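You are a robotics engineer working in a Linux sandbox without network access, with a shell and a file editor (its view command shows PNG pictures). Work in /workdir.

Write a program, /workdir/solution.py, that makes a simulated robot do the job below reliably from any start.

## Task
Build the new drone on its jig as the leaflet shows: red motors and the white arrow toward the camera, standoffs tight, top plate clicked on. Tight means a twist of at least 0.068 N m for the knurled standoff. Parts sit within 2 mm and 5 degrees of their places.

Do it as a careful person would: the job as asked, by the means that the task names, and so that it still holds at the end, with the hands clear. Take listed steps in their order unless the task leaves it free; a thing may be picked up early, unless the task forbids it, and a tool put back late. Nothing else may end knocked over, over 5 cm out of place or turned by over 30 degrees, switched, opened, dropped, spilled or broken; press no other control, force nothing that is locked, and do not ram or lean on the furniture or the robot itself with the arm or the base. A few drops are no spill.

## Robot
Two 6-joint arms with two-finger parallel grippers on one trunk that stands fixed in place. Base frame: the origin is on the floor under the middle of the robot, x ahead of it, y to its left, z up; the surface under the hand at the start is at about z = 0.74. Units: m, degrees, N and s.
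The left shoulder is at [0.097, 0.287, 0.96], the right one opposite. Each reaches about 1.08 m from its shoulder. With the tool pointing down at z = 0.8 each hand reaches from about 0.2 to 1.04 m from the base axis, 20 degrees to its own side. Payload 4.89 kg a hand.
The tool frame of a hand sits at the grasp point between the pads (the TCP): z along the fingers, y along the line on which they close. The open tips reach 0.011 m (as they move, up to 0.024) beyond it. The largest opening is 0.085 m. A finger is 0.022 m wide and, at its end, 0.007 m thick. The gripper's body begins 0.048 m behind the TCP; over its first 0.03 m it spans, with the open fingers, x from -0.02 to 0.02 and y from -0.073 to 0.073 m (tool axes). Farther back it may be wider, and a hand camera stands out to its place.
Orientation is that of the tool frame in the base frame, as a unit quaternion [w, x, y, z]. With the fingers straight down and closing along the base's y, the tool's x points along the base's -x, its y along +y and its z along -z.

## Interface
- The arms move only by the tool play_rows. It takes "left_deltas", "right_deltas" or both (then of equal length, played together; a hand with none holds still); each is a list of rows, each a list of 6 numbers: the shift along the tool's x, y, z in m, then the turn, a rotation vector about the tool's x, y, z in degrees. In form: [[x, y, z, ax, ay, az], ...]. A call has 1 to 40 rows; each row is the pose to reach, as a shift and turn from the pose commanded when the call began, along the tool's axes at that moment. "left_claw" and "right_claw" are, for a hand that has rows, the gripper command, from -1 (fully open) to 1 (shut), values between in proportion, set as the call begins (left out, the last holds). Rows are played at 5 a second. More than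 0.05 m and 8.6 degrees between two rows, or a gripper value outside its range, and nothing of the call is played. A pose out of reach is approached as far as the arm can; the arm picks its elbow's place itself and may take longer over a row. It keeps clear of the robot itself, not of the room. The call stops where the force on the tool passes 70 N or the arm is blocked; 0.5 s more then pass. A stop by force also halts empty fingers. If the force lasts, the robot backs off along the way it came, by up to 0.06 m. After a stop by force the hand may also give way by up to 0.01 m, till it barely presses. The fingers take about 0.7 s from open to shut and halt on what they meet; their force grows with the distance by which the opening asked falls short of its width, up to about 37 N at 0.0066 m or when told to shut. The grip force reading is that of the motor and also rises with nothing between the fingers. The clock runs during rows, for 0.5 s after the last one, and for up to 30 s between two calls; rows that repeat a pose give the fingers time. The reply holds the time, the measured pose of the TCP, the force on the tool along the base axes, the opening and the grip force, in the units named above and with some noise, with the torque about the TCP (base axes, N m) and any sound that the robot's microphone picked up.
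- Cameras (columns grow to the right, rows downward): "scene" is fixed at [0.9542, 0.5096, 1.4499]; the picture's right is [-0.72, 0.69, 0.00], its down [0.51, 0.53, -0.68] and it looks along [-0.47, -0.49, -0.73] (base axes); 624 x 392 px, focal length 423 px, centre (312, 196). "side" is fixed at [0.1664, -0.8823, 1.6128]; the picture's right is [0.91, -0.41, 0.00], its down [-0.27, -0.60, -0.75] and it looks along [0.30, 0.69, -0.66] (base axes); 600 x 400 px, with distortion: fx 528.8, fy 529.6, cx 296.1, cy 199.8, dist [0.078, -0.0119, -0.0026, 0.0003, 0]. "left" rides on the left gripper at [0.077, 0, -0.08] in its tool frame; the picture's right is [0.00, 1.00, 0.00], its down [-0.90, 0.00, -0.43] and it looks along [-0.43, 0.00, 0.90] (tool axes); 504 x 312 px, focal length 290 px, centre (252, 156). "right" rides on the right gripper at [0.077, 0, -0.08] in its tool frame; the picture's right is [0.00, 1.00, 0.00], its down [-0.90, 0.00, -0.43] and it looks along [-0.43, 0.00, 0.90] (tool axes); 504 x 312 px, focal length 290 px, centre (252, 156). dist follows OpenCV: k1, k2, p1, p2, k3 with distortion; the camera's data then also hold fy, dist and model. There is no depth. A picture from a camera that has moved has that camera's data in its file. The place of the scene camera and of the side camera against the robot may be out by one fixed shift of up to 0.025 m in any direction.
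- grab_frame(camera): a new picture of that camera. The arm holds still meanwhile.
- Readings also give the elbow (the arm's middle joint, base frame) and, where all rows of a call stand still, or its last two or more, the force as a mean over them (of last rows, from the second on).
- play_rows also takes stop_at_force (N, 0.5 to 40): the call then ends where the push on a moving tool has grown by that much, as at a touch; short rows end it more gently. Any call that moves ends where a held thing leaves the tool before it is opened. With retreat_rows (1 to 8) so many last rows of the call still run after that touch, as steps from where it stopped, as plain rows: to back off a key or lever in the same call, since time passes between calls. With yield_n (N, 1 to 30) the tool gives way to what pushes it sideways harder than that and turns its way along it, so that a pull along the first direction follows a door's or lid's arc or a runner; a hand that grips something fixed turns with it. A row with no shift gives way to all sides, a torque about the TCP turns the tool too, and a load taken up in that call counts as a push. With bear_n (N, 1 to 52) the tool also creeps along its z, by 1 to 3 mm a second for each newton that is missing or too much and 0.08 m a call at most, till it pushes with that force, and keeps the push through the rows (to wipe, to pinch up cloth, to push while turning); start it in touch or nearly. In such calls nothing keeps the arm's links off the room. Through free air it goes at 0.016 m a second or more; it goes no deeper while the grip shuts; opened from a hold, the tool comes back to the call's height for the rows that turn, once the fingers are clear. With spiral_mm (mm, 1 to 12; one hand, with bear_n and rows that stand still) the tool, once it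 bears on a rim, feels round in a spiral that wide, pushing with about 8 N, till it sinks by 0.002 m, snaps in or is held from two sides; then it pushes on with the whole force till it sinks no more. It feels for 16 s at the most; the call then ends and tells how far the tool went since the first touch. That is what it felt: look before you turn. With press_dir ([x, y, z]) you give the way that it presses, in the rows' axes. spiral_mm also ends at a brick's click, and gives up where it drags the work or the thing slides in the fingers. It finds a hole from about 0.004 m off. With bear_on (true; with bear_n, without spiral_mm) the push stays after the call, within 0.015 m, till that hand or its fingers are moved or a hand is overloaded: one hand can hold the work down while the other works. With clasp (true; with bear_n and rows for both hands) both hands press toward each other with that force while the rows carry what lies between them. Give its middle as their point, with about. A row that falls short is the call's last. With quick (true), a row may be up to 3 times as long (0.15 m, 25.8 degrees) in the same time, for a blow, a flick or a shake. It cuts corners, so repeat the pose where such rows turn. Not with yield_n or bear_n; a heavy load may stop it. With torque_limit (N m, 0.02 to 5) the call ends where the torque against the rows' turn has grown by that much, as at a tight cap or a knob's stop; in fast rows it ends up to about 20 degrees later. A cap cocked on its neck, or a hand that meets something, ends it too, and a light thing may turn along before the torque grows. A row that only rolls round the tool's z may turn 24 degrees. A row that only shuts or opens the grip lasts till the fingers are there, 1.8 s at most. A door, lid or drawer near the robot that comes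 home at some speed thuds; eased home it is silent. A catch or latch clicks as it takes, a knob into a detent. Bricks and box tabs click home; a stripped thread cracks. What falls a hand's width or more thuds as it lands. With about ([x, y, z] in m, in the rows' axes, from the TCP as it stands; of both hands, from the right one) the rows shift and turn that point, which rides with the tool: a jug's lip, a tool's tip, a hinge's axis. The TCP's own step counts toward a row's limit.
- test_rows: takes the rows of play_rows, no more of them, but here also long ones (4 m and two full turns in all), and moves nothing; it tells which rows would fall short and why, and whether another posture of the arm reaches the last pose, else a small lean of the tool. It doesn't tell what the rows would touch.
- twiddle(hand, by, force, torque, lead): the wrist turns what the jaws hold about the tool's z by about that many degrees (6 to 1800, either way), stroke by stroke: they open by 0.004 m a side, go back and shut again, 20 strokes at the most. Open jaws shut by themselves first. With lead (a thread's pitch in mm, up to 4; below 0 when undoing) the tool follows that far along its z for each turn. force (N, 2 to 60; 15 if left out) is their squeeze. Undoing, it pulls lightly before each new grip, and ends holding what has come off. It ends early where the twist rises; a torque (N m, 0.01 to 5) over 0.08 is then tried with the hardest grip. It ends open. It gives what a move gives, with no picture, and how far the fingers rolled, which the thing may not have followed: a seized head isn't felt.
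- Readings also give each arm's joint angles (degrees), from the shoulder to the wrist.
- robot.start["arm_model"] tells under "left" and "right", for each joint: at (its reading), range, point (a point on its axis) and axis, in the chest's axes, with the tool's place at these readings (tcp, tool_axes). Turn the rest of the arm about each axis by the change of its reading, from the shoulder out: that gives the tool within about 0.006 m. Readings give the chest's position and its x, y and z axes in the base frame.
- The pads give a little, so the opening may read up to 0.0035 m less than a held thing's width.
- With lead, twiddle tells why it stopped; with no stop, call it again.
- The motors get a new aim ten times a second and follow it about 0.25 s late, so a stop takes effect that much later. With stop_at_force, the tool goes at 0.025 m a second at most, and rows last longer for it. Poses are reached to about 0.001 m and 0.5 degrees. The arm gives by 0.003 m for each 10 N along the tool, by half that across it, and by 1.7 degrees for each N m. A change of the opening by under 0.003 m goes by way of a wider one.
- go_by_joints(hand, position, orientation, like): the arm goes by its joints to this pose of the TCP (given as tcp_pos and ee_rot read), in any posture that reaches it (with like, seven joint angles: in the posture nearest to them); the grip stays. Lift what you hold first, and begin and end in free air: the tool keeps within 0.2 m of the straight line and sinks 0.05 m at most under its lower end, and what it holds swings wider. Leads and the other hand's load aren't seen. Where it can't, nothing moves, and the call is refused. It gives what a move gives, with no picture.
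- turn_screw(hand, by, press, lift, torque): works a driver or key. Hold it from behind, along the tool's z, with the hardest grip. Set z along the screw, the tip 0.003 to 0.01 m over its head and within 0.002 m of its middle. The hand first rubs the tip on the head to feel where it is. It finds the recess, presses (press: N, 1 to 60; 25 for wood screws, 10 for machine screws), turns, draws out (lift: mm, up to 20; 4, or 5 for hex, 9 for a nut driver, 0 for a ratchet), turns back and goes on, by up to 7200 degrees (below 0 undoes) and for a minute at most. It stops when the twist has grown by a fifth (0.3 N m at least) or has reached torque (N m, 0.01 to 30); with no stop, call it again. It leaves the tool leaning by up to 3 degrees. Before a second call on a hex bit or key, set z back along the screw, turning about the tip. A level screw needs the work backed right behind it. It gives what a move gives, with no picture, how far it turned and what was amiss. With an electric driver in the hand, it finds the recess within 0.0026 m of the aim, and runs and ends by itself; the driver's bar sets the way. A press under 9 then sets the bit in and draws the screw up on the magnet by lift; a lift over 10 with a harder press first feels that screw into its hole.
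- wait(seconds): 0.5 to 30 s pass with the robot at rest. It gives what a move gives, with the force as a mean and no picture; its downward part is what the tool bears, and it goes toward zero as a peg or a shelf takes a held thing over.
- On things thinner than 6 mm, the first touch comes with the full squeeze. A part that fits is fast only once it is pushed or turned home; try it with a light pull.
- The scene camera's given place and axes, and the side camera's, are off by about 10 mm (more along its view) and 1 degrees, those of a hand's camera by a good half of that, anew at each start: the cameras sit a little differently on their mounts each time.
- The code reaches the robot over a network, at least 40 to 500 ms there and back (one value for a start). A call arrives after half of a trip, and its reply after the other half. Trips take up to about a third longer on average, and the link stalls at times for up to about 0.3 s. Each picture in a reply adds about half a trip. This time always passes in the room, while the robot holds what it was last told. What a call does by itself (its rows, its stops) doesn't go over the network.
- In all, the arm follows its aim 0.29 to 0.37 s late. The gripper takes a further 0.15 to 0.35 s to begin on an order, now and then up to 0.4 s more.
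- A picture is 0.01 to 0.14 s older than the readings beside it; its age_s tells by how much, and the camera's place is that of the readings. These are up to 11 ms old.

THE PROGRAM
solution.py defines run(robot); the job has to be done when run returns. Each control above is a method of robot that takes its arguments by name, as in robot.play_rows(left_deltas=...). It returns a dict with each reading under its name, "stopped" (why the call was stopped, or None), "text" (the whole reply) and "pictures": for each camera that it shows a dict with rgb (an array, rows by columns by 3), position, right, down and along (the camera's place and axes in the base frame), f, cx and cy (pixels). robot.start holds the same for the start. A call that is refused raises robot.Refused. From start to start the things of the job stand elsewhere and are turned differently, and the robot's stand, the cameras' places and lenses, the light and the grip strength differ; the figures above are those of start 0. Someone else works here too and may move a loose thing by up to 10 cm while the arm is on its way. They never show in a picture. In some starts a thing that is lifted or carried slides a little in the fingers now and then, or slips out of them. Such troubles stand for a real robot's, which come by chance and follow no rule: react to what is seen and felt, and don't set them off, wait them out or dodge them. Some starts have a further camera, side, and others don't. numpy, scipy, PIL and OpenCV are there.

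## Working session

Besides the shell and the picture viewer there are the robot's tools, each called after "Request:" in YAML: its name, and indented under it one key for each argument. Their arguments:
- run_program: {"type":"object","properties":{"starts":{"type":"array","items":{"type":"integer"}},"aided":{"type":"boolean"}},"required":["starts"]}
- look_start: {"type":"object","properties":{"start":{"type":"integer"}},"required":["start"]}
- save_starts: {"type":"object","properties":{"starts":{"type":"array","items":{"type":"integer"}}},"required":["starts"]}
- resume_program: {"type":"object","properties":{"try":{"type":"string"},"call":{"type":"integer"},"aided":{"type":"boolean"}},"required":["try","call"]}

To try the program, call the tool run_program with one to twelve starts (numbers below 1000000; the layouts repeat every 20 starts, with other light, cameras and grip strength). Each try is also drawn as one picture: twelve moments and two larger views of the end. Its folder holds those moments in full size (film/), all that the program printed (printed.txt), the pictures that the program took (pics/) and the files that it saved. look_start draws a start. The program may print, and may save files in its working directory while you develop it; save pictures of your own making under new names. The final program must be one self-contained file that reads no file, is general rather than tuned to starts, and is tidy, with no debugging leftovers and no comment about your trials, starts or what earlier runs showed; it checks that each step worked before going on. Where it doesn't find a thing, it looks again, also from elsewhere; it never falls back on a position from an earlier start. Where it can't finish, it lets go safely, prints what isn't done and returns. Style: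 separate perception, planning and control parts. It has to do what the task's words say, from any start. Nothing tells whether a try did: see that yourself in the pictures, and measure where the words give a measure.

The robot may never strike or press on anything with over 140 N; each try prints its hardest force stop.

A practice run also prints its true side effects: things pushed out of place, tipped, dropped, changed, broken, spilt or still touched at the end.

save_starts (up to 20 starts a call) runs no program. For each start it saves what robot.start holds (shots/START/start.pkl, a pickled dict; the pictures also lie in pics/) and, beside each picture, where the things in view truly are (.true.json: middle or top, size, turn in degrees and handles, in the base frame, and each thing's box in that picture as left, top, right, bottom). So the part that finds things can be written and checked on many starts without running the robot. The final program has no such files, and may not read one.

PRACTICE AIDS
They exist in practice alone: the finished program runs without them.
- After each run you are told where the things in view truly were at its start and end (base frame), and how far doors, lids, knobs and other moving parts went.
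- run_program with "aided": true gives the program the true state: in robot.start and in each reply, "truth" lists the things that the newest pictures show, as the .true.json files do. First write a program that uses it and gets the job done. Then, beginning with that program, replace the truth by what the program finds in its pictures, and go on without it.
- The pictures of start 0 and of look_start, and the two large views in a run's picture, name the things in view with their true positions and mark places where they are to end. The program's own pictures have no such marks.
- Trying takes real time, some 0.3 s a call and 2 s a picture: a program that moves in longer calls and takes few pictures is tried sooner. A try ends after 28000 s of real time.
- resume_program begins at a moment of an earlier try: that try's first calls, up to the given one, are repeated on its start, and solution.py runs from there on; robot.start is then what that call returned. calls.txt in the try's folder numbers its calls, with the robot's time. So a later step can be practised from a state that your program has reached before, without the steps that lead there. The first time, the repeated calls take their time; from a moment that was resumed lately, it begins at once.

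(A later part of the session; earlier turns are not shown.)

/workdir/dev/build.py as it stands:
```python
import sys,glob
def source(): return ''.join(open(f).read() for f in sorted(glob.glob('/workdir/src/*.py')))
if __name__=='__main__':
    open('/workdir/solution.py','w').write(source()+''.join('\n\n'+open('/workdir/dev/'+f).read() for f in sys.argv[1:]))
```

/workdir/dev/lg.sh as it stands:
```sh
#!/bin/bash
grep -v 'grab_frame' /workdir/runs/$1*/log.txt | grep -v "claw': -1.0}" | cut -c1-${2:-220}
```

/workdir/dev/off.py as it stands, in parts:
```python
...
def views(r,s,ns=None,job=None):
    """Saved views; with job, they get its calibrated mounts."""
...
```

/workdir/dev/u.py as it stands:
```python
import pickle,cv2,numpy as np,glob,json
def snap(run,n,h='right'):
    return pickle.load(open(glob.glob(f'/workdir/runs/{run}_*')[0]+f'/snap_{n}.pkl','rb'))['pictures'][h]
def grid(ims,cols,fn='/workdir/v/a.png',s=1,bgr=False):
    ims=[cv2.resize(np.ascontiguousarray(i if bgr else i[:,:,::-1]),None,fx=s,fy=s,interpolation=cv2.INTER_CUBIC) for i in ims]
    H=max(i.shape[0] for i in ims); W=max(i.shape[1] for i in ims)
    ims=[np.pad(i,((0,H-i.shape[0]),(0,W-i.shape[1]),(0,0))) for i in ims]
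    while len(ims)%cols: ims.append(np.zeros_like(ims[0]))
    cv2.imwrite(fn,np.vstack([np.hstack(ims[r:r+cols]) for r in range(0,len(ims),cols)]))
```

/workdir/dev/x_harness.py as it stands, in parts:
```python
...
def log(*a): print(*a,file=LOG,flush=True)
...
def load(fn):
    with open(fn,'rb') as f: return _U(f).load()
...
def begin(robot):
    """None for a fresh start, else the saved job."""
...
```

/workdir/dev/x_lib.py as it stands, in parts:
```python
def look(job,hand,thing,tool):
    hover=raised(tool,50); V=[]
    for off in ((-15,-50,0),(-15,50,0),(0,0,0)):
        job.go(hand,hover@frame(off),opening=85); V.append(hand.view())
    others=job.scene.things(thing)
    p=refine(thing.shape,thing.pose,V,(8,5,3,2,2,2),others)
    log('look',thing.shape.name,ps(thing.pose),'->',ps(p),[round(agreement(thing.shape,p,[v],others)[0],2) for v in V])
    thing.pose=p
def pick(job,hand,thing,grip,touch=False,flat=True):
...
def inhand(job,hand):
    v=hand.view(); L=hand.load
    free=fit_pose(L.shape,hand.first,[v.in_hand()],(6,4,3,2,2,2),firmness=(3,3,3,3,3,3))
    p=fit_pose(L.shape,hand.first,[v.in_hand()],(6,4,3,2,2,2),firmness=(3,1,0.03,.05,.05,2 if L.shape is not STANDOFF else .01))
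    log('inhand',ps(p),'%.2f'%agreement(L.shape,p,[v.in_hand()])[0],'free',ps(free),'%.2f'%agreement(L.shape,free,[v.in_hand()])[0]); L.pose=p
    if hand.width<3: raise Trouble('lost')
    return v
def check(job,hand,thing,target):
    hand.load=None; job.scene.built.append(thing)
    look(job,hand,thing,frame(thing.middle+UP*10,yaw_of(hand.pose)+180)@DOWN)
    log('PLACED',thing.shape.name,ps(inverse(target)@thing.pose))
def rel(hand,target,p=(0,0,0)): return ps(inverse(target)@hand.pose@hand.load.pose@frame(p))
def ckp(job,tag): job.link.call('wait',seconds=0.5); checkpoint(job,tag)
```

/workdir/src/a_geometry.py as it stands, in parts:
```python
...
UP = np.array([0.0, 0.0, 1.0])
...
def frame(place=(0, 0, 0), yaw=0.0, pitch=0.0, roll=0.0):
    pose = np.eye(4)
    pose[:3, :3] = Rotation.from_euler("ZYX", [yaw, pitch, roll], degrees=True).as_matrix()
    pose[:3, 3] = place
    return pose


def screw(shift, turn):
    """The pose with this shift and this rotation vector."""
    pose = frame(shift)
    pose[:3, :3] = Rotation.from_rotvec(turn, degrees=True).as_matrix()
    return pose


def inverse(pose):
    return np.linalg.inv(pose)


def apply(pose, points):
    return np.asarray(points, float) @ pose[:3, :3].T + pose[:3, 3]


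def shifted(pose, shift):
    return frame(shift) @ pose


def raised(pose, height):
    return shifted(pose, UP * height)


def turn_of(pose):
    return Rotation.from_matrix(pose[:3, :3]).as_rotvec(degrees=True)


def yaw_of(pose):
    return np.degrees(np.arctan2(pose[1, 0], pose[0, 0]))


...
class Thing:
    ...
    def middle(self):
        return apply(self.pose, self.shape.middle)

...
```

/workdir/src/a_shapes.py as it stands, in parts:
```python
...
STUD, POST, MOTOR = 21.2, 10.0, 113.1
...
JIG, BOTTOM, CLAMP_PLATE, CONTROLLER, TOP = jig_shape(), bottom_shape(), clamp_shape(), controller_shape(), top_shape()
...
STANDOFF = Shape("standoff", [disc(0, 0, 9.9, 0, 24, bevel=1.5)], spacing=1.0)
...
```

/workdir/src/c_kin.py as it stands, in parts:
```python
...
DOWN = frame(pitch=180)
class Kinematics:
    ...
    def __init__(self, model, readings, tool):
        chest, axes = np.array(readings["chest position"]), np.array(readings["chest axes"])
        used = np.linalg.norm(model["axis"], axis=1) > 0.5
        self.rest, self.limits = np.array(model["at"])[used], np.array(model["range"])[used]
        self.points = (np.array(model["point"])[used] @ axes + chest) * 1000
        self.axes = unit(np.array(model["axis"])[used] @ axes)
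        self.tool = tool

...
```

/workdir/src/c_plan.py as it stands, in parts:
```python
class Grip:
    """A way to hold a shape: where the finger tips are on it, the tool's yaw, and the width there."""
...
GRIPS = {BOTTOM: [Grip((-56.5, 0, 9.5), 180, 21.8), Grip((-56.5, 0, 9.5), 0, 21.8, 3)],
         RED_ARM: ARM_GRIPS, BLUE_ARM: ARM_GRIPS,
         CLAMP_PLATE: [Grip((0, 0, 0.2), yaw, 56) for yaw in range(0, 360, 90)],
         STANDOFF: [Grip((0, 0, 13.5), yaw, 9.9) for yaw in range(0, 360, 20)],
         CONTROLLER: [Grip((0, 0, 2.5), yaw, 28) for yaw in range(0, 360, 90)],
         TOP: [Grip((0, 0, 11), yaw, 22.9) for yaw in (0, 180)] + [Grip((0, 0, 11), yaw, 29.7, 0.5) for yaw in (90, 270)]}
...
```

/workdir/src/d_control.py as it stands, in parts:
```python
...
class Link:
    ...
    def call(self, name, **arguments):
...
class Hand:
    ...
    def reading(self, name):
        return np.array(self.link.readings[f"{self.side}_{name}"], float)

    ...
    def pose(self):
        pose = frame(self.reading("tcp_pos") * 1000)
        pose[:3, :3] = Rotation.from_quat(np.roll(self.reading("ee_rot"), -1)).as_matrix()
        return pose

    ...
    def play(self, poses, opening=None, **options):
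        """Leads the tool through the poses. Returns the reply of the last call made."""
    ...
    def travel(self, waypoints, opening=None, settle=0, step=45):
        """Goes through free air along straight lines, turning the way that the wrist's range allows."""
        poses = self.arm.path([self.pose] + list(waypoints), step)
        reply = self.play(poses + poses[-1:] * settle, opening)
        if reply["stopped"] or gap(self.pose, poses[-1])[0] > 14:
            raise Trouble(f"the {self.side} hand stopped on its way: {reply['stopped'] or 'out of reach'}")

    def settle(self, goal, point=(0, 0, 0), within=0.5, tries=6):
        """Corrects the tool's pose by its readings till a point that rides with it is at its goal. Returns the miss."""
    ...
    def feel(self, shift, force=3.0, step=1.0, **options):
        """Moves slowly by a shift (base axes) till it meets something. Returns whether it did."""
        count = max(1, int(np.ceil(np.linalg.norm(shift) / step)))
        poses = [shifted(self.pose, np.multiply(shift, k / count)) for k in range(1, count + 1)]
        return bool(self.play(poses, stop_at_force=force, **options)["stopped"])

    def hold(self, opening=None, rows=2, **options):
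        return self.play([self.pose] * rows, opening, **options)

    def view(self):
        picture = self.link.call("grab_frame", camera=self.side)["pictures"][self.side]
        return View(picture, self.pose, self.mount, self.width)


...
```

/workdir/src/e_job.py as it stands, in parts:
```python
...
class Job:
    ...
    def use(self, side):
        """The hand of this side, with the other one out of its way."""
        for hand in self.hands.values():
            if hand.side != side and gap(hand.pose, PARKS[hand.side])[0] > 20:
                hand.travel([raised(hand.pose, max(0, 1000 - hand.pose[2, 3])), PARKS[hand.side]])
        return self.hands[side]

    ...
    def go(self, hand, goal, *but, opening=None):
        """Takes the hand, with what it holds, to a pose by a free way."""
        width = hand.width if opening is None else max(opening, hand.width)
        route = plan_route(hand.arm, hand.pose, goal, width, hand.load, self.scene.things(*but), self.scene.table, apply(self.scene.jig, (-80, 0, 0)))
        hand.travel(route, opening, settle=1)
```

```bash
cd /workdir; dev/lg.sh 014 | grep -v ' rows1  '
```

```text
match 0.0032999999999998586 296.0
RESUMED /workdir/runs/013_start0/ck_181_301.5.pkl
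  #182 301s r rows21  [ 400.7 -522.3 1049.4] F [-0.4, -0.1, -0.1] w85.2 g0  
look blue motor arm [673.63 352.11 738.34][-50.04  -0.77   1.11] -> [672.7  352.78 741.36][-50.14   0.39  -0.  ] [0.88, 0.9, 0.8]
room 17
  #189 309s l rows1 {'claw': 0.12} [741.7 270.1 815.9] F [-0.2, -0.9, 0.5] w37.5 g0  
  #190 311s l rows4  [742.  268.5 781.9] F [-0.1, 0.4, 0.6] w37.5 g0  
  #192 313s l rows5 {'stop_at_force': 4} [742.6 270.8 772. ] F [-0.5, -0.6, -0.3] w37.5 g0  
  #194 316s l rows2 {'claw': 1.0} [742.  270.  771.3] F [-0.1, 0.3, 0.7] w27.8 g37  
held [108.01  -0.69  31.29][179.73  -0.1  179.95] nominal [108.1    0.    31.95][180.   0. 180.]
  #195 318s l rows5  [741.9 269.9 811.2] F [-0.7, 0.2, -0.2] w27.8 g36  
inhand [106.91  -1.06  31.29][179.49  -0.11 179.95] 0.83 free [106.99  -1.16  28.56][179.43  -1.65 179.93] 0.86
  #197 321s l rows13  [722.4  73.4 827. ] F [0.7, 0.9, -0.7] w27.8 g36  
inhand [107.08  -0.9   31.29][179.58  -0.1  179.95] 0.79 free [107.31  -1.04  28.2 ][179.51  -1.68 179.87] 0.82
  #199 323s l rows3  [721.2  75.8 817.1] F [-0.2, 0.1, -1.6] w27.8 g37  
settle [ 0.09811501 -0.51044534 -0.02576187]
inhand [107.02  -0.91  31.29][179.57  -0.11 179.95] 0.80 free [107.15  -1.01  28.31][179.53  -1.71 179.83] 0.82
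  #204 328s l rows7 {'stop_at_force': 2} [722.   76.3 810.2] F [-0.8, 0.3, -0.2] w27.8 g37  
feel False [31.11  0.2  11.52][0.37 0.05 0.45]
inhand [106.99  -0.87  31.29][179.59  -0.11 179.95] 0.79 free [107.33  -0.97  28.41][179.56  -1.55 179.8 ] 0.82
  #206 330s l rows7 {'stop_at_force': 2} [721.9  76.4 803.3] F [-0.4, -0.6, 0.7] w27.8 g36  
feel False [31.17  0.39  4.48][ 0.34 -0.05  0.41]
inhand [106.87  -0.86  31.29][179.6   -0.11 179.95] 0.76 free [107.58  -1.04  27.98][179.51  -1.66 179.91] 0.82
  #208 333s l rows7 {'stop_at_force': 2} [721.4  75.5 797.7] F [-0.5, 0.4, 1.2] w27.8 g37 stopped in row 7 (left): TOUCH 
feel True [30.21  0.18 -0.97][0.34 0.06 0.45]
inhand [107.1   -0.8   31.29][179.64  -0.1  179.95] 0.76 free [107.47  -1.03  27.64][179.5   -1.9  179.94] 0.82
  #210 335s l rows2 {'claw': 0.12} [721.4  76.7 797.8] F [-1.6, -1.0, 0.3] w37.8 g0  
  #211 336s l rows5  [722.2  76.  836.9] F [0.4, 0.8, -0.6] w37.8 g0  
look blue motor arm [646.19  -0.53 765.85][45.28 -0.2   0.07] -> [646.34   0.11 766.77][45.42  0.06  0.02] [0.72, 0.69, 0.74]
PLACED blue motor arm [ 0.54  0.41 -0.02][0.43 0.3  0.39]
  #218 343s r wait {'seconds': 0.5} [ 401.3 -522.2 1049.3] F [0.2, -0.6, 0.5] w84.8 g0  
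CHECKPOINT 218 arm
  #219 347s l rows17  [ 396.3  518.5 1047.4] F [0.2, 1.2, 0.3] w85.3 g0  
look blue motor arm [ 795.29 -116.74  738.53][-105.93   -0.01    0.81] -> [ 794.57 -116.16  741.03][-105.87    0.37   -0.31] [0.85, 0.84, 0.69]
room 11.70777290173601
  #226 356s r rows1 {'claw': 0.12} [ 765.1 -220.4  817.5] F [-0.3, 0.2, -0.1] w37.1 g0  
  #227 358s r rows4  [ 765.2 -219.3  780.4] F [-0.1, 0.1, -0.8] w37.1 g0  
  #229 361s r rows5 {'stop_at_force': 4} [ 765.2 -220.7  771.4] F [0.7, -0.5, 0.1] w37.1 g0  
  #231 363s r rows2 {'claw': 1.0} [ 765.2 -220.7  771.5] F [0.0, -0.2, -0.3] w27.8 g37  
held [108.57  -0.07  31.74][-179.97    0.02 -179.59] nominal [108.1    0.    31.95][180.   0. 180.]
  #232 365s r rows5  [ 764.6 -220.1  811.5] F [0.7, 0.3, -0.2] w27.8 g36  
inhand [108.16  -0.76  31.74][ 179.5     0.03 -179.58] 0.77 free [108.18  -0.74  30.84][ 179.48   -0.43 -179.41] 0.75
  #234 368s r rows9  [723.4 -76.9 829.2] F [-0.6, 0.3, -0.4] w27.8 g37  
inhand [108.19  -0.52  31.73][ 179.63    0.02 -179.59] 0.77 free [107.96  -0.31  28.22][ 179.76   -2.02 -179.53] 0.80
  #236 369s r rows3  [722.9 -76.5 817.2] F [-0.7, -0.3, -0.7] w27.8 g37  
settle [ 0.1855083   0.0446431  -0.35115344]
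inhand [108.12  -0.59  31.73][ 179.6     0.02 -179.59] 0.77 free [108.13  -0.35  28.07][ 179.74   -2.01 -179.56] 0.81
  #239 372s r rows7 {'stop_at_force': 2} [722.4 -77.1 812.9] F [-0.7, 0.4, 0.5] w27.8 g36 stopped in row 7 (right): TOUCH 
feel True [30.12  0.09 13.75][-0.02  0.04  0.29]
inhand [108.11  -0.61  31.73][ 179.58    0.02 -179.59] 0.75 free [108.12  -0.35  28.03][ 179.75   -2.03 -179.58] 0.79
  #241 374s r rows2 {'claw': 0.12} [723.  -77.8 813.1] F [-0.2, 0.3, 1.0] w37.7 g0  
  #242 376s r rows5  [723.  -77.8 854.3] F [-0.2, 0.0, -0.4] w37.7 g0  
look blue motor arm [646.28  -0.58 780.57][-45.02  -0.34   0.54] -> [646.34  -0.6  774.02][-44.91  -4.42  -0.75] [0.25, 0.15, 0.38]
PLACED blue motor arm [0.14 0.08 7.23][ 0.12 -4.05 -1.  ]
  #249 382s r wait {'seconds': 0.5} [694.  -48.4 858.1] F [0.0, 0.5, 0.6] w85.3 g0  
CHECKPOINT 249 arm
look clamp plate [492.53 -22.09 743.46][38.17 -0.03  8.17] -> [492.71 -22.04 743.82][38.14  0.1   8.84] [0.83, 0.86, 0.8]
room 7.7426302127598134
  #256 390s r rows1 {'claw': 0.03} [495.4 -25.8 816.8] F [1.1, -0.2, 0.1] w41.5 g0  
  #257 392s r rows4  [496.3 -25.5 782.4] F [-0.2, 0.5, -0.3] w41.5 g0  
  #260 395s r rows6 {'stop_at_force': 4} [495.  -25.3 771.8] F [0.3, -0.6, 0.1] w41.5 g0  
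  #261 397s r rows2 {'claw': 1.0} [495.  -25.4 771.5] F [0.5, -0.6, -0.3] w31.1 g37  
held [-0.42 -0.11 27.97][134.98  -0.2  179.73] nominal [ 0.    0.   28.65][135.  -0. 180.]
  #262 399s r rows6  [495.8 -25.4 811.9] F [0.4, 0.4, -0.3] w31.1 g37  
inhand [-0.45  0.03 27.97][135.28  -0.19 179.72] 0.69 free [-0.35  0.03 27.88][135.27  -0.01 179.35] 0.75
  #264 402s r rows8  [644.6  -0.4 828.7] F [-0.2, 0.2, -0.5] w31.1 g36  
inhand [-0.44  0.02 27.97][135.37  -0.2  179.73] 0.58 free [ 0.02  0.09 27.54][135.39   0.22 179.65] 0.63
  #266 404s r rows4  [646.   -0.6 813.1] F [-0.2, 0.1, -0.4] w31.1 g37  
settle [ 0.01570891 -0.46938141 -0.34564338]
inhand [-0.4   0.04 27.97][135.39  -0.2  179.73] 0.57 free [ 0.19  0.07 27.35][135.32   0.13 179.69] 0.68
  #270 410s r rows17 {'stop_at_force': 3} [645.6  -1.  799.5] F [-0.5, 0.0, 0.3] w31.1 g37 stopped in row 15 (right): TOUCH 
feel True [ 0.17 -0.59  0.75][-0.04 -0.32  0.04]
inhand [-0.19  0.04 27.97][135.2   -0.2  179.74] 0.65 free [ 0.02  0.06 27.64][ 135.19   -0.27 -179.8 ] 0.67
  #272 412s r rows2 {'claw': 0.17} [645.5  -1.  799.5] F [-0.5, 0.6, -0.2] w34.5 g0  
  #273 413s r rows5  [644.9  -0.5 840.1] F [0.1, 0.4, -0.1] w34.5 g0  
look clamp plate [646.23  -0.99 771.54][ 0.13 -0.76 -0.04] -> [645.96  -1.01 771.33][-0.    0.03 -0.22] [0.77, 0.81, 0.8]
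PLACED clamp plate [-0.25 -0.46  0.54][ 0.01  0.47 -0.13]
  #280 420s r wait {'seconds': 0.5} [643.5  -0.  837.3] F [-0.3, 0.5, -0.1] w85.1 g0  
CHECKPOINT 280 clamp
```

```bash
cd /workdir; cat > dev/x_3.py <<'E'
def put_standoff(job,k,corner,lead):
    sc=job.scene; thing=sorted([t for t in sc.loose if t.shape is STANDOFF],key=lambda t:t.middle[1])[0]
    hand=job.use('right' if thing.middle[1]<sc.jig[1,3]+130 else 'left')
    grip=Grip((0,0,13.5),180-yaw_of(thing.pose)+180,9.9)
    grip=Grip((0,0,13.5),-yaw_of(thing.pose),9.9)
    pick(job,hand,thing,grip)
    target=sc.built[-1-k].pose@frame((corner[0]*STUD,corner[1]*STUD,2))
    target=frame(target[:3,3],yaw_of(hand.pose@hand.load.pose))
    job.go(hand,raised(target,30)@inverse(hand.load.pose)); inhand(job,hand)
    tool=target@inverse(hand.load.pose); hole=apply(hand.load.pose,(0,0,0))
    hand.travel([raised(tool,13)],step=5); log('settle',hand.settle(raised(tool,13),hole)); inhand(job,hand)
    t=hand.feel(-UP*13,3); log('feel',t,rel(hand,target)); inhand(job,hand)
    if k%2==0:
        hand.hold(bear_n=4); log('bear',rel(hand,target)); inhand(job,hand)
    for n in range(6):
        r=job.link.call('twiddle',hand=hand.side,by=720 if n==0 and k==0 else 1800,force=15,torque=0.1,lead=lead); log(r['text'][:r['text'].find('time:')],'...',r['text'][r['text'].find('chest axes'):][80:]); log('twiddled',rel(hand,target),hand.reading('moment'))
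        hand.view()
        if r['stopped']: break
    thing.pose=target
    hand.travel([raised(hand.pose,40)],step=10)
    hand.load=None; sc.built.append(thing); look(job,hand,thing,frame(thing.middle+UP*10,yaw_of(hand.pose)+180)@DOWN)
def run(robot):
    job=begin(robot)
    try:
        put_standoff(job,0,(1,-1),0.7); ckp(job,'s')
    except Exception: log(traceback.format_exc())
E
python3 dev/build.py x_harness.py x_lib.py x_3.py
```

```text
(no output)
```

Request:
resume_program:
  try: "014_start0"
  call: 280

```text
start 0: the program ran to its end; ended at 563 s after 35 calls; force stops 0; side effects: none; picture: runs/015_start0/film.png
truly, at the start (base frame, m): bottom plate middle [0.434, 0.285, 0.752], turned -16.0 degrees; red motor arm middle [0.624, -0.166, 0.76], turned 101.0 degrees; red motor arm middle [0.683, 0.153, 0.76], turned 46.0 degrees; blue motor arm middle [0.717, 0.3, 0.76], turned -50.0 degrees; blue motor arm middle [0.776, -0.182, 0.76], turned -106.0 degrees; clamp plate middle [0.493, -0.023, 0.752], turned -142.0 degrees; flight controller middle [0.477, -0.096, 0.745], turned 7.0 degrees; knurled standoff middle [0.528, -0.166, 0.752], turned 45.0 degrees; knurled standoff middle [0.436, 0.12, 0.752], turned 5.0 degrees; knurled standoff middle [0.55, 0.235, 0.755], turned 108.0 degrees; knurled standoff middle [0.643, 0.231, 0.752], turned -34.0 degrees; top plate middle [0.596, -0.296, 0.751], turned -24.0 degrees; camera box middle [0.556, 0.375, 0.75], turned -85.0 degrees; brown flat box right front ear middle [0.508, 0.493, 0.741], turned to -0.0 degrees (shut 90.0, open 0.0); brown flat box right side middle [0.605, 0.493, 0.741], turned to -0.0 degrees (shut 90.0, open 0.0); brown flat box front wall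 middle [0.509, 0.6, 0.741], turned to -0.0 degrees (shut 90.0, open 0.0)
truly, at the end (base frame, m): bottom plate middle [0.646, 0.0, 0.776], turned -90.0 degrees; red motor arm middle [0.598, -0.047, 0.787], turned -136.0 degrees; red motor arm middle [0.599, 0.048, 0.787], turned 135.0 degrees; blue motor arm middle [0.693, 0.048, 0.787], turned 46.0 degrees; blue motor arm middle [0.692, -0.053, 0.787], turned -39.0 degrees; clamp plate middle [0.646, 0.0, 0.779], turned 180.0 degrees; flight controller middle [0.477, -0.096, 0.745], turned 7.0 degrees; knurled standoff middle [0.667, -0.021, 0.786], turned 21.0 degrees; knurled standoff middle [0.436, 0.12, 0.752], turned 5.0 degrees; knurled standoff middle [0.55, 0.235, 0.755], turned 108.0 degrees; knurled standoff middle [0.643, 0.231, 0.752], turned -34.0 degrees; top plate middle [0.596, -0.296, 0.751], turned -24.0 degrees; drone leaflet middle [0.922, 0.111, 0.873], turned -94.0 degrees; brown flat box inner wall middle [0.453, 0.6, 0.741], turned to -0.0 degrees (shut 90.0, open 0.0); brown flat box right front ear middle [0.508, 0.493, 0.741], turned to -0.0 degrees (shut 90.0, open 0.0); brown flat box wall top middle [0.481, 0.6, 0.741], turned to -0.0 degrees (shut 90.0, open 0.0)
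truly, parts that move: brown flat box right front ear turns from 90 (shut) to 0 (open) degrees: -0 at the start, -0 to -0 on the way, -0 at the end; brown flat box right side turns from 90 (shut) to 0 (open) degrees: -0 at the start, -0 to -0 on the way, -0 at the end; brown flat box front wall turns from 90 (shut) to 0 (open) degrees: -0 at the start, -0 to -0 on the way, -0 at the end; brown flat box inner wall turns from 90 (shut) to 0 (open) degrees: -0 at the start, -0 to -0 on the way, -0 at the end; brown flat box wall top turns from 90 (shut) to 0 (open) degrees: -0 at the start, -0 to -0 on the way, -0 at the end; brown flat box right back ear turns from 90 (shut) to 0 (open) degrees: 0 at the start, 0 to 0 on the way, 0 at the end; brown flat box right lid wing turns from 90 (shut) to 0 (open) degrees: 0 at the start, 0 to 0 on the way, 0 at the end
```

```bash
cd /workdir; dev/lg.sh 015 500 | grep -v ' rows1  '
```

```text
match 0.0005999999999999339 419.4
RESUMED /workdir/runs/014_start0/ck_280_420.1.pkl
look standoff [ 528.12 -166.03  739.83][ 0. -0.  0.] -> [ 528.27 -165.47  739.82][-0. -0.  0.] [0.91, 0.89, 0.91]
room 17
  #287 427s r rows1 {'claw': 0.53} [ 528.2 -165.9  822.7] F [-0.5, -0.1, -0.3] w19.8 g0  
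  #288 428s r rows4  [ 528.3 -165.1  789.2] F [0.6, -0.1, -0.2] w19.8 g0  
  #290 431s r rows5 {'stop_at_force': 4} [ 528.6 -165.7  778.5] F [-0.1, -0.1, -0.2] w19.8 g0  
  #291 433s r rows2 {'claw': 1.0} [ 528.7 -165.6  778.5] F [-0.2, -0.2, 0.1] w9.4 g37  
held [ 0.58 -0.1  38.69][-180.     -0.23  179.66] nominal [ 0. -0. 38.][180.   0. 180.]
  #292 434s r rows6  [ 528.4 -166.   818.1] F [-0.5, -0.3, -0.2] w9.4 g37  
inhand [ 0.06  0.24 38.69][-180.     -0.23  179.66] 0.71 free [-0.77  0.17 39.85][ 180.      1.82 -179.85] 0.94
  #294 437s r rows6  [668.  -20.6 841.8] F [0.3, 0.6, -1.0] w9.4 g37  
inhand [-0.02  0.21 38.69][-180.     -0.23  179.66] 0.72 free [-0.9   0.13 39.95][ 180.      1.97 -179.84] 0.94
  #296 439s r rows4  [666.7 -23.4 824.9] F [-0.7, 0.2, 0.2] w9.4 g36  
settle [-0.10992025  0.15107558 -0.01369742]
inhand [ 0.5   0.44 38.69][-180.     -0.23  179.66] 0.58 free [-0.62  0.25 39.79][-180.      1.61 -179.54] 0.87
  #300 444s r rows13 {'stop_at_force': 3} [667.  -22.6 817.1] F [-0.4, 1.1, 0.1] w9.4 g37 stopped in row 11 (right): TOUCH 
feel True [-0.44  0.36  5.01][-0.   -0.12  0.11]
inhand [ 0.71  0.52 38.69][-180.     -0.23  179.66] 0.59 free [ 0.61  0.65 38.87][-180.     -0.04 -179.16] 0.59
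  #302 445s r rows2 {'bear_n': 4} [667.4 -22.4 814.5] F [-0.2, 2.7, 1.9] w9.4 g37  
bear [-0.47  0.56  2.42][0.   0.23 0.  ]
inhand [ 0.52  0.64 38.69][-180.     -0.23  179.66] 0.62 free [-0.74  0.31 39.82][ 180.      1.8  -179.81] 0.92
  #304 495s r twiddle {'by': 720, 'force': 15, 'torque': 0.1, 'lead': 0.7} [667.4 -21.5 814.4] F [-0.6, 0.4, -0.4] w15.6 g0  
 ... 720.0
strokes: 6
twiddled [0.11 1.5  2.31][-0.46 -0.34 -0.11] [-0.04  0.   -0.02]
  #306 554s r twiddle {'by': 1800, 'force': 15, 'torque': 0.1, 'lead': 0.7} [667.5 -21.3 813.3] F [-0.3, -0.1, 0.2] w15.6 g0 the twist at the wrist rose to the torque asked for 
 ... 726.0
strokes: 7
stopped: the twist at the wrist rose to the torque asked for
twiddled [0.13 1.41 1.21][32.63 -0.68 -0.49] [ 0.03 -0.01 -0.02]
  #308 556s r rows4  [667.  -21.8 852.7] F [-0.2, 0.3, 0.1] w15.6 g0  
look standoff [667.16 -22.21 773.4 ][-0.  0.  0.] -> [667.42 -21.27 773.37][-0.  0.  0.] [0.87, 0.81, 0.84]
  #315 563s r wait {'seconds': 0.5} [667.4 -21.9 844.8] F [0.1, -0.4, -1.0] w85.2 g0  
CHECKPOINT 315 s
```

```bash
cd /workdir/dev; python3 -c "
from off import *
V=views(15,0,(295,299,303,305,307,314))+views(14,0,(238,248,279))
print([v.n for v in V])
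grid([v.rgb for v in V],3)
"
```

```text
[295, 299, 303, 305, 307, 314, 238, 248, 279]
```

View /workdir/v/a.png

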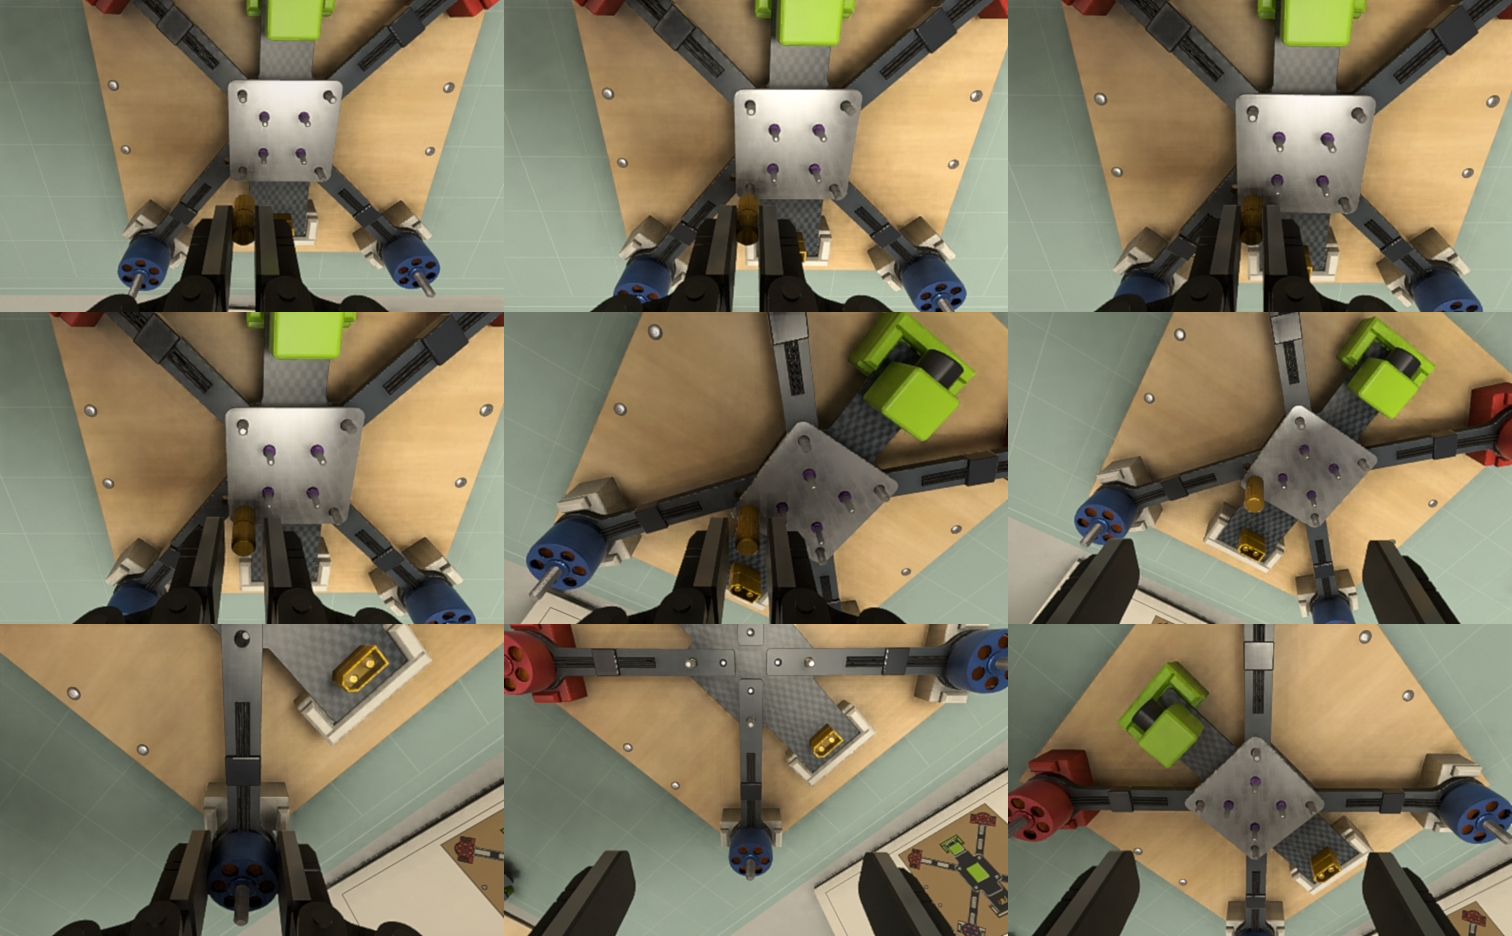

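```bash
cd /workdir; cat > dev/x_4.py <<'E'
def tw(job,hand,**k):
    r=job.link.call('twiddle',hand=hand.side,**k); log('   ',r['text'][r['text'].find('chest axes'):].split(']]')[1].replace('\n',' | '),[k for k in r if 'left_' not in k and 'right_' not in k]); return r
def put_standoff(job,corner,off,test):
    sc=job.scene; thing=sorted([t for t in sc.loose if t.shape is STANDOFF],key=lambda t:t.middle[1])[0]
    hand=job.use('left')
    grip=Grip((0,0,13.5),-yaw_of(thing.pose),9.9)
    pick(job,hand,thing,grip)
    target=[t for t in sc.built if t.shape is CLAMP_PLATE][0].pose@frame((corner[0]*STUD,corner[1]*STUD,2))
    target=frame(target[:3,3],yaw_of(hand.pose@hand.load.pose))
    job.go(hand,raised(target,30)@inverse(hand.load.pose)); inhand(job,hand)
    hand.load.pose=frame((0,0,hand.first[2,3]))@screw((0,0,0),turn_of(hand.first))
    tool=shifted(target@inverse(hand.load.pose),off); hole=apply(hand.load.pose,(0,0,0))
    hand.travel([raised(tool,13)],step=5); log('settle',hand.settle(raised(tool,13),hole))
    t=hand.feel(-UP*13,3); log('feel',t,rel(hand,target)); hand.view()
    r=hand.hold(bear_n=5,spiral_mm=4); log('spiral',rel(hand,target),r['text'][r['text'].find('chest axes'):].split(']]')[1].replace('\n',' | ')); hand.view()
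    for n in range(3):
        r=tw(job,hand,by=1800,force=15,torque=0.1,lead=0.5); log('twiddled',rel(hand,target))
        if r['stopped']: break
    hand.view()
    if test==1:
        tw(job,hand,by=90,force=37,torque=0.1,lead=0.5); hand.view()
    if test==2:
        hand.hold(0); hand.hold(rows=8); log('M',hand.reading('moment'),yaw_of(hand.pose))
        for k in range(5):
            p=hand.pose@frame(yaw=1.15); hand.play([p]*8); log('M',hand.reading('moment'),yaw_of(hand.pose))
            if abs(hand.reading('moment')[2])>0.1: break
        hand.hold(18)
    thing.pose=target
    hand.travel([raised(hand.pose,40)],step=10)
    hand.load=None; sc.built.append(thing); look(job,hand,thing,frame(thing.middle+UP*10,yaw_of(hand.pose)+180)@DOWN)
def put(job,shape,grip,z,hover,force):
    sc=job.scene; hand=job.use('right'); thing=[t for t in sc.loose if t.shape is shape][0]
    pick(job,hand,thing,grip)
    target=[t for t in sc.built if t.shape is CLAMP_PLATE][0].pose@frame((0,0,z))
    job.go(hand,raised(target,30)@inverse(hand.load.pose)); inhand(job,hand)
    tool=target@inverse(hand.load.pose); hole=apply(hand.load.pose,(0,0,0))
    hand.travel([raised(tool,hover)],step=5); log('settle',hand.settle(raised(tool,hover),hole)); inhand(job,hand)
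    t=hand.feel(-UP*(hover+3),3); log('feel',t,rel(hand,target)); inhand(job,hand)
    for f in force:
        r=hand.hold(bear_n=f,rows=5); log('bear',f,rel(hand,target),r['text'][r['text'].find('chest axes'):].split(']]')[1].replace('\n',' | ')); inhand(job,hand)
    if shape is TOP:
        hand.feel(UP*6,5); log('pull',rel(hand,target)); hand.hold(rows=5)
    thing.pose=hand.pose@hand.load.pose
    hand.hold(grip.width+8); hand.travel([raised(hand.pose,40)],step=10)
    check(job,hand,thing,target)
def run(robot):
    job=begin(robot)
    try:
        put_standoff(job,(-1,1),(0,0,0),2); ckp(job,'s')
        put_standoff(job,(1,1),(1.3,0,0),1); ckp(job,'s')
        put_standoff(job,(-1,-1),(0,-2.5,0),0); ckp(job,'s')
        put(job,CONTROLLER,GRIPS[CONTROLLER][0],4.3,12,[5]); ckp(job,'fc')
        put(job,TOP,GRIPS[TOP][0],19,12,[8,16,24,32,40]); ckp(job,'top')
    except Exception: log(traceback.format_exc())
E
python3 dev/build.py x_harness.py x_lib.py x_4.py
```

```text
(no output)
```

Request:
resume_program:
  try: "015_start0"
  call: 315

```text
start 0: the program ran to its end; ended at 1050 s after 185 calls; force stops 0; side effects: none; picture: runs/016_start0/film.png
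truly, at the start (base frame, m): bottom plate middle [0.434, 0.285, 0.752], turned -16.0 degrees; red motor arm middle [0.624, -0.166, 0.76], turned 101.0 degrees; red motor arm middle [0.683, 0.153, 0.76], turned 46.0 degrees; blue motor arm middle [0.717, 0.3, 0.76], turned -50.0 degrees; blue motor arm middle [0.776, -0.182, 0.76], turned -106.0 degrees; clamp plate middle [0.493, -0.023, 0.752], turned -142.0 degrees; flight controller middle [0.477, -0.096, 0.745], turned 7.0 degrees; knurled standoff middle [0.528, -0.166, 0.752], turned 45.0 degrees; knurled standoff middle [0.436, 0.12, 0.752], turned 5.0 degrees; knurled standoff middle [0.55, 0.235, 0.755], turned 108.0 degrees; knurled standoff middle [0.643, 0.231, 0.752], turned -34.0 degrees; top plate middle [0.596, -0.296, 0.751], turned -24.0 degrees; camera box middle [0.556, 0.375, 0.75], turned -85.0 degrees; brown flat box right front ear middle [0.508, 0.493, 0.741], turned to -0.0 degrees (shut 90.0, open 0.0); brown flat box right side middle [0.605, 0.493, 0.741], turned to -0.0 degrees (shut 90.0, open 0.0); brown flat box front wall middle [0.509, 0.6, 0.741], turned to -0.0 degrees (shut 90.0, open 0.0)
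truly, at the end (base frame, m): bottom plate middle [0.646, 0.0, 0.776], turned -90.0 degrees; red motor arm middle [0.598, -0.047, 0.787], turned -135.0 degrees; red motor arm middle [0.598, 0.048, 0.787], turned 136.0 degrees; blue motor arm middle [0.694, 0.048, 0.787], turned 45.0 degrees; blue motor arm middle [0.691, -0.053, 0.787], turned -39.0 degrees; clamp plate middle [0.646, 0.001, 0.779], turned 180.0 degrees; flight controller middle [0.646, 0.001, 0.781], turned -90.0 degrees; knurled standoff middle [0.667, -0.021, 0.786], turned -109.0 degrees; knurled standoff middle [0.625, 0.021, 0.786], turned -20.0 degrees; knurled standoff middle [0.642, -0.1, 0.753], turned 167.0 degrees; knurled standoff middle [0.667, 0.021, 0.786], turned -62.0 degrees; top plate middle [0.646, 0.0, 0.803], turned -90.0 degrees; drone leaflet middle [0.922, 0.111, 0.873], turned -94.0 degrees; brown flat box inner wall middle [0.453, 0.6, 0.741], turned to -0.0 degrees (shut 90.0, open 0.0); brown flat box right front ear middle [0.508, 0.493, 0.741], turned to -0.0 degrees (shut 90.0, open 0.0); brown flat box wall top middle [0.481, 0.6, 0.741], turned to -0.0 degrees (shut 90.0, open 0.0)
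truly, parts that move: brown flat box right front ear turns from 90 (shut) to 0 (open) degrees: -0 at the start, -0 to -0 on the way, -0 at the end; brown flat box right side turns from 90 (shut) to 0 (open) degrees: -0 at the start, -0 to -0 on the way, -0 at the end; brown flat box front wall turns from 90 (shut) to 0 (open) degrees: -0 at the start, -0 to -0 on the way, -0 at the end; brown flat box inner wall turns from 90 (shut) to 0 (open) degrees: -0 at the start, -0 to -0 on the way, -0 at the end; brown flat box wall top turns from 90 (shut) to 0 (open) degrees: -0 at the start, -0 to -0 on the way, -0 at the end; brown flat box right lid wing turns from 90 (shut) to 0 (open) degrees: 0 at the start, 0 to 0 on the way, 0 at the end; brown flat box right back ear turns from 90 (shut) to 0 (open) degrees: 0 at the start, 0 to 0 on the way, 0 at the end
```

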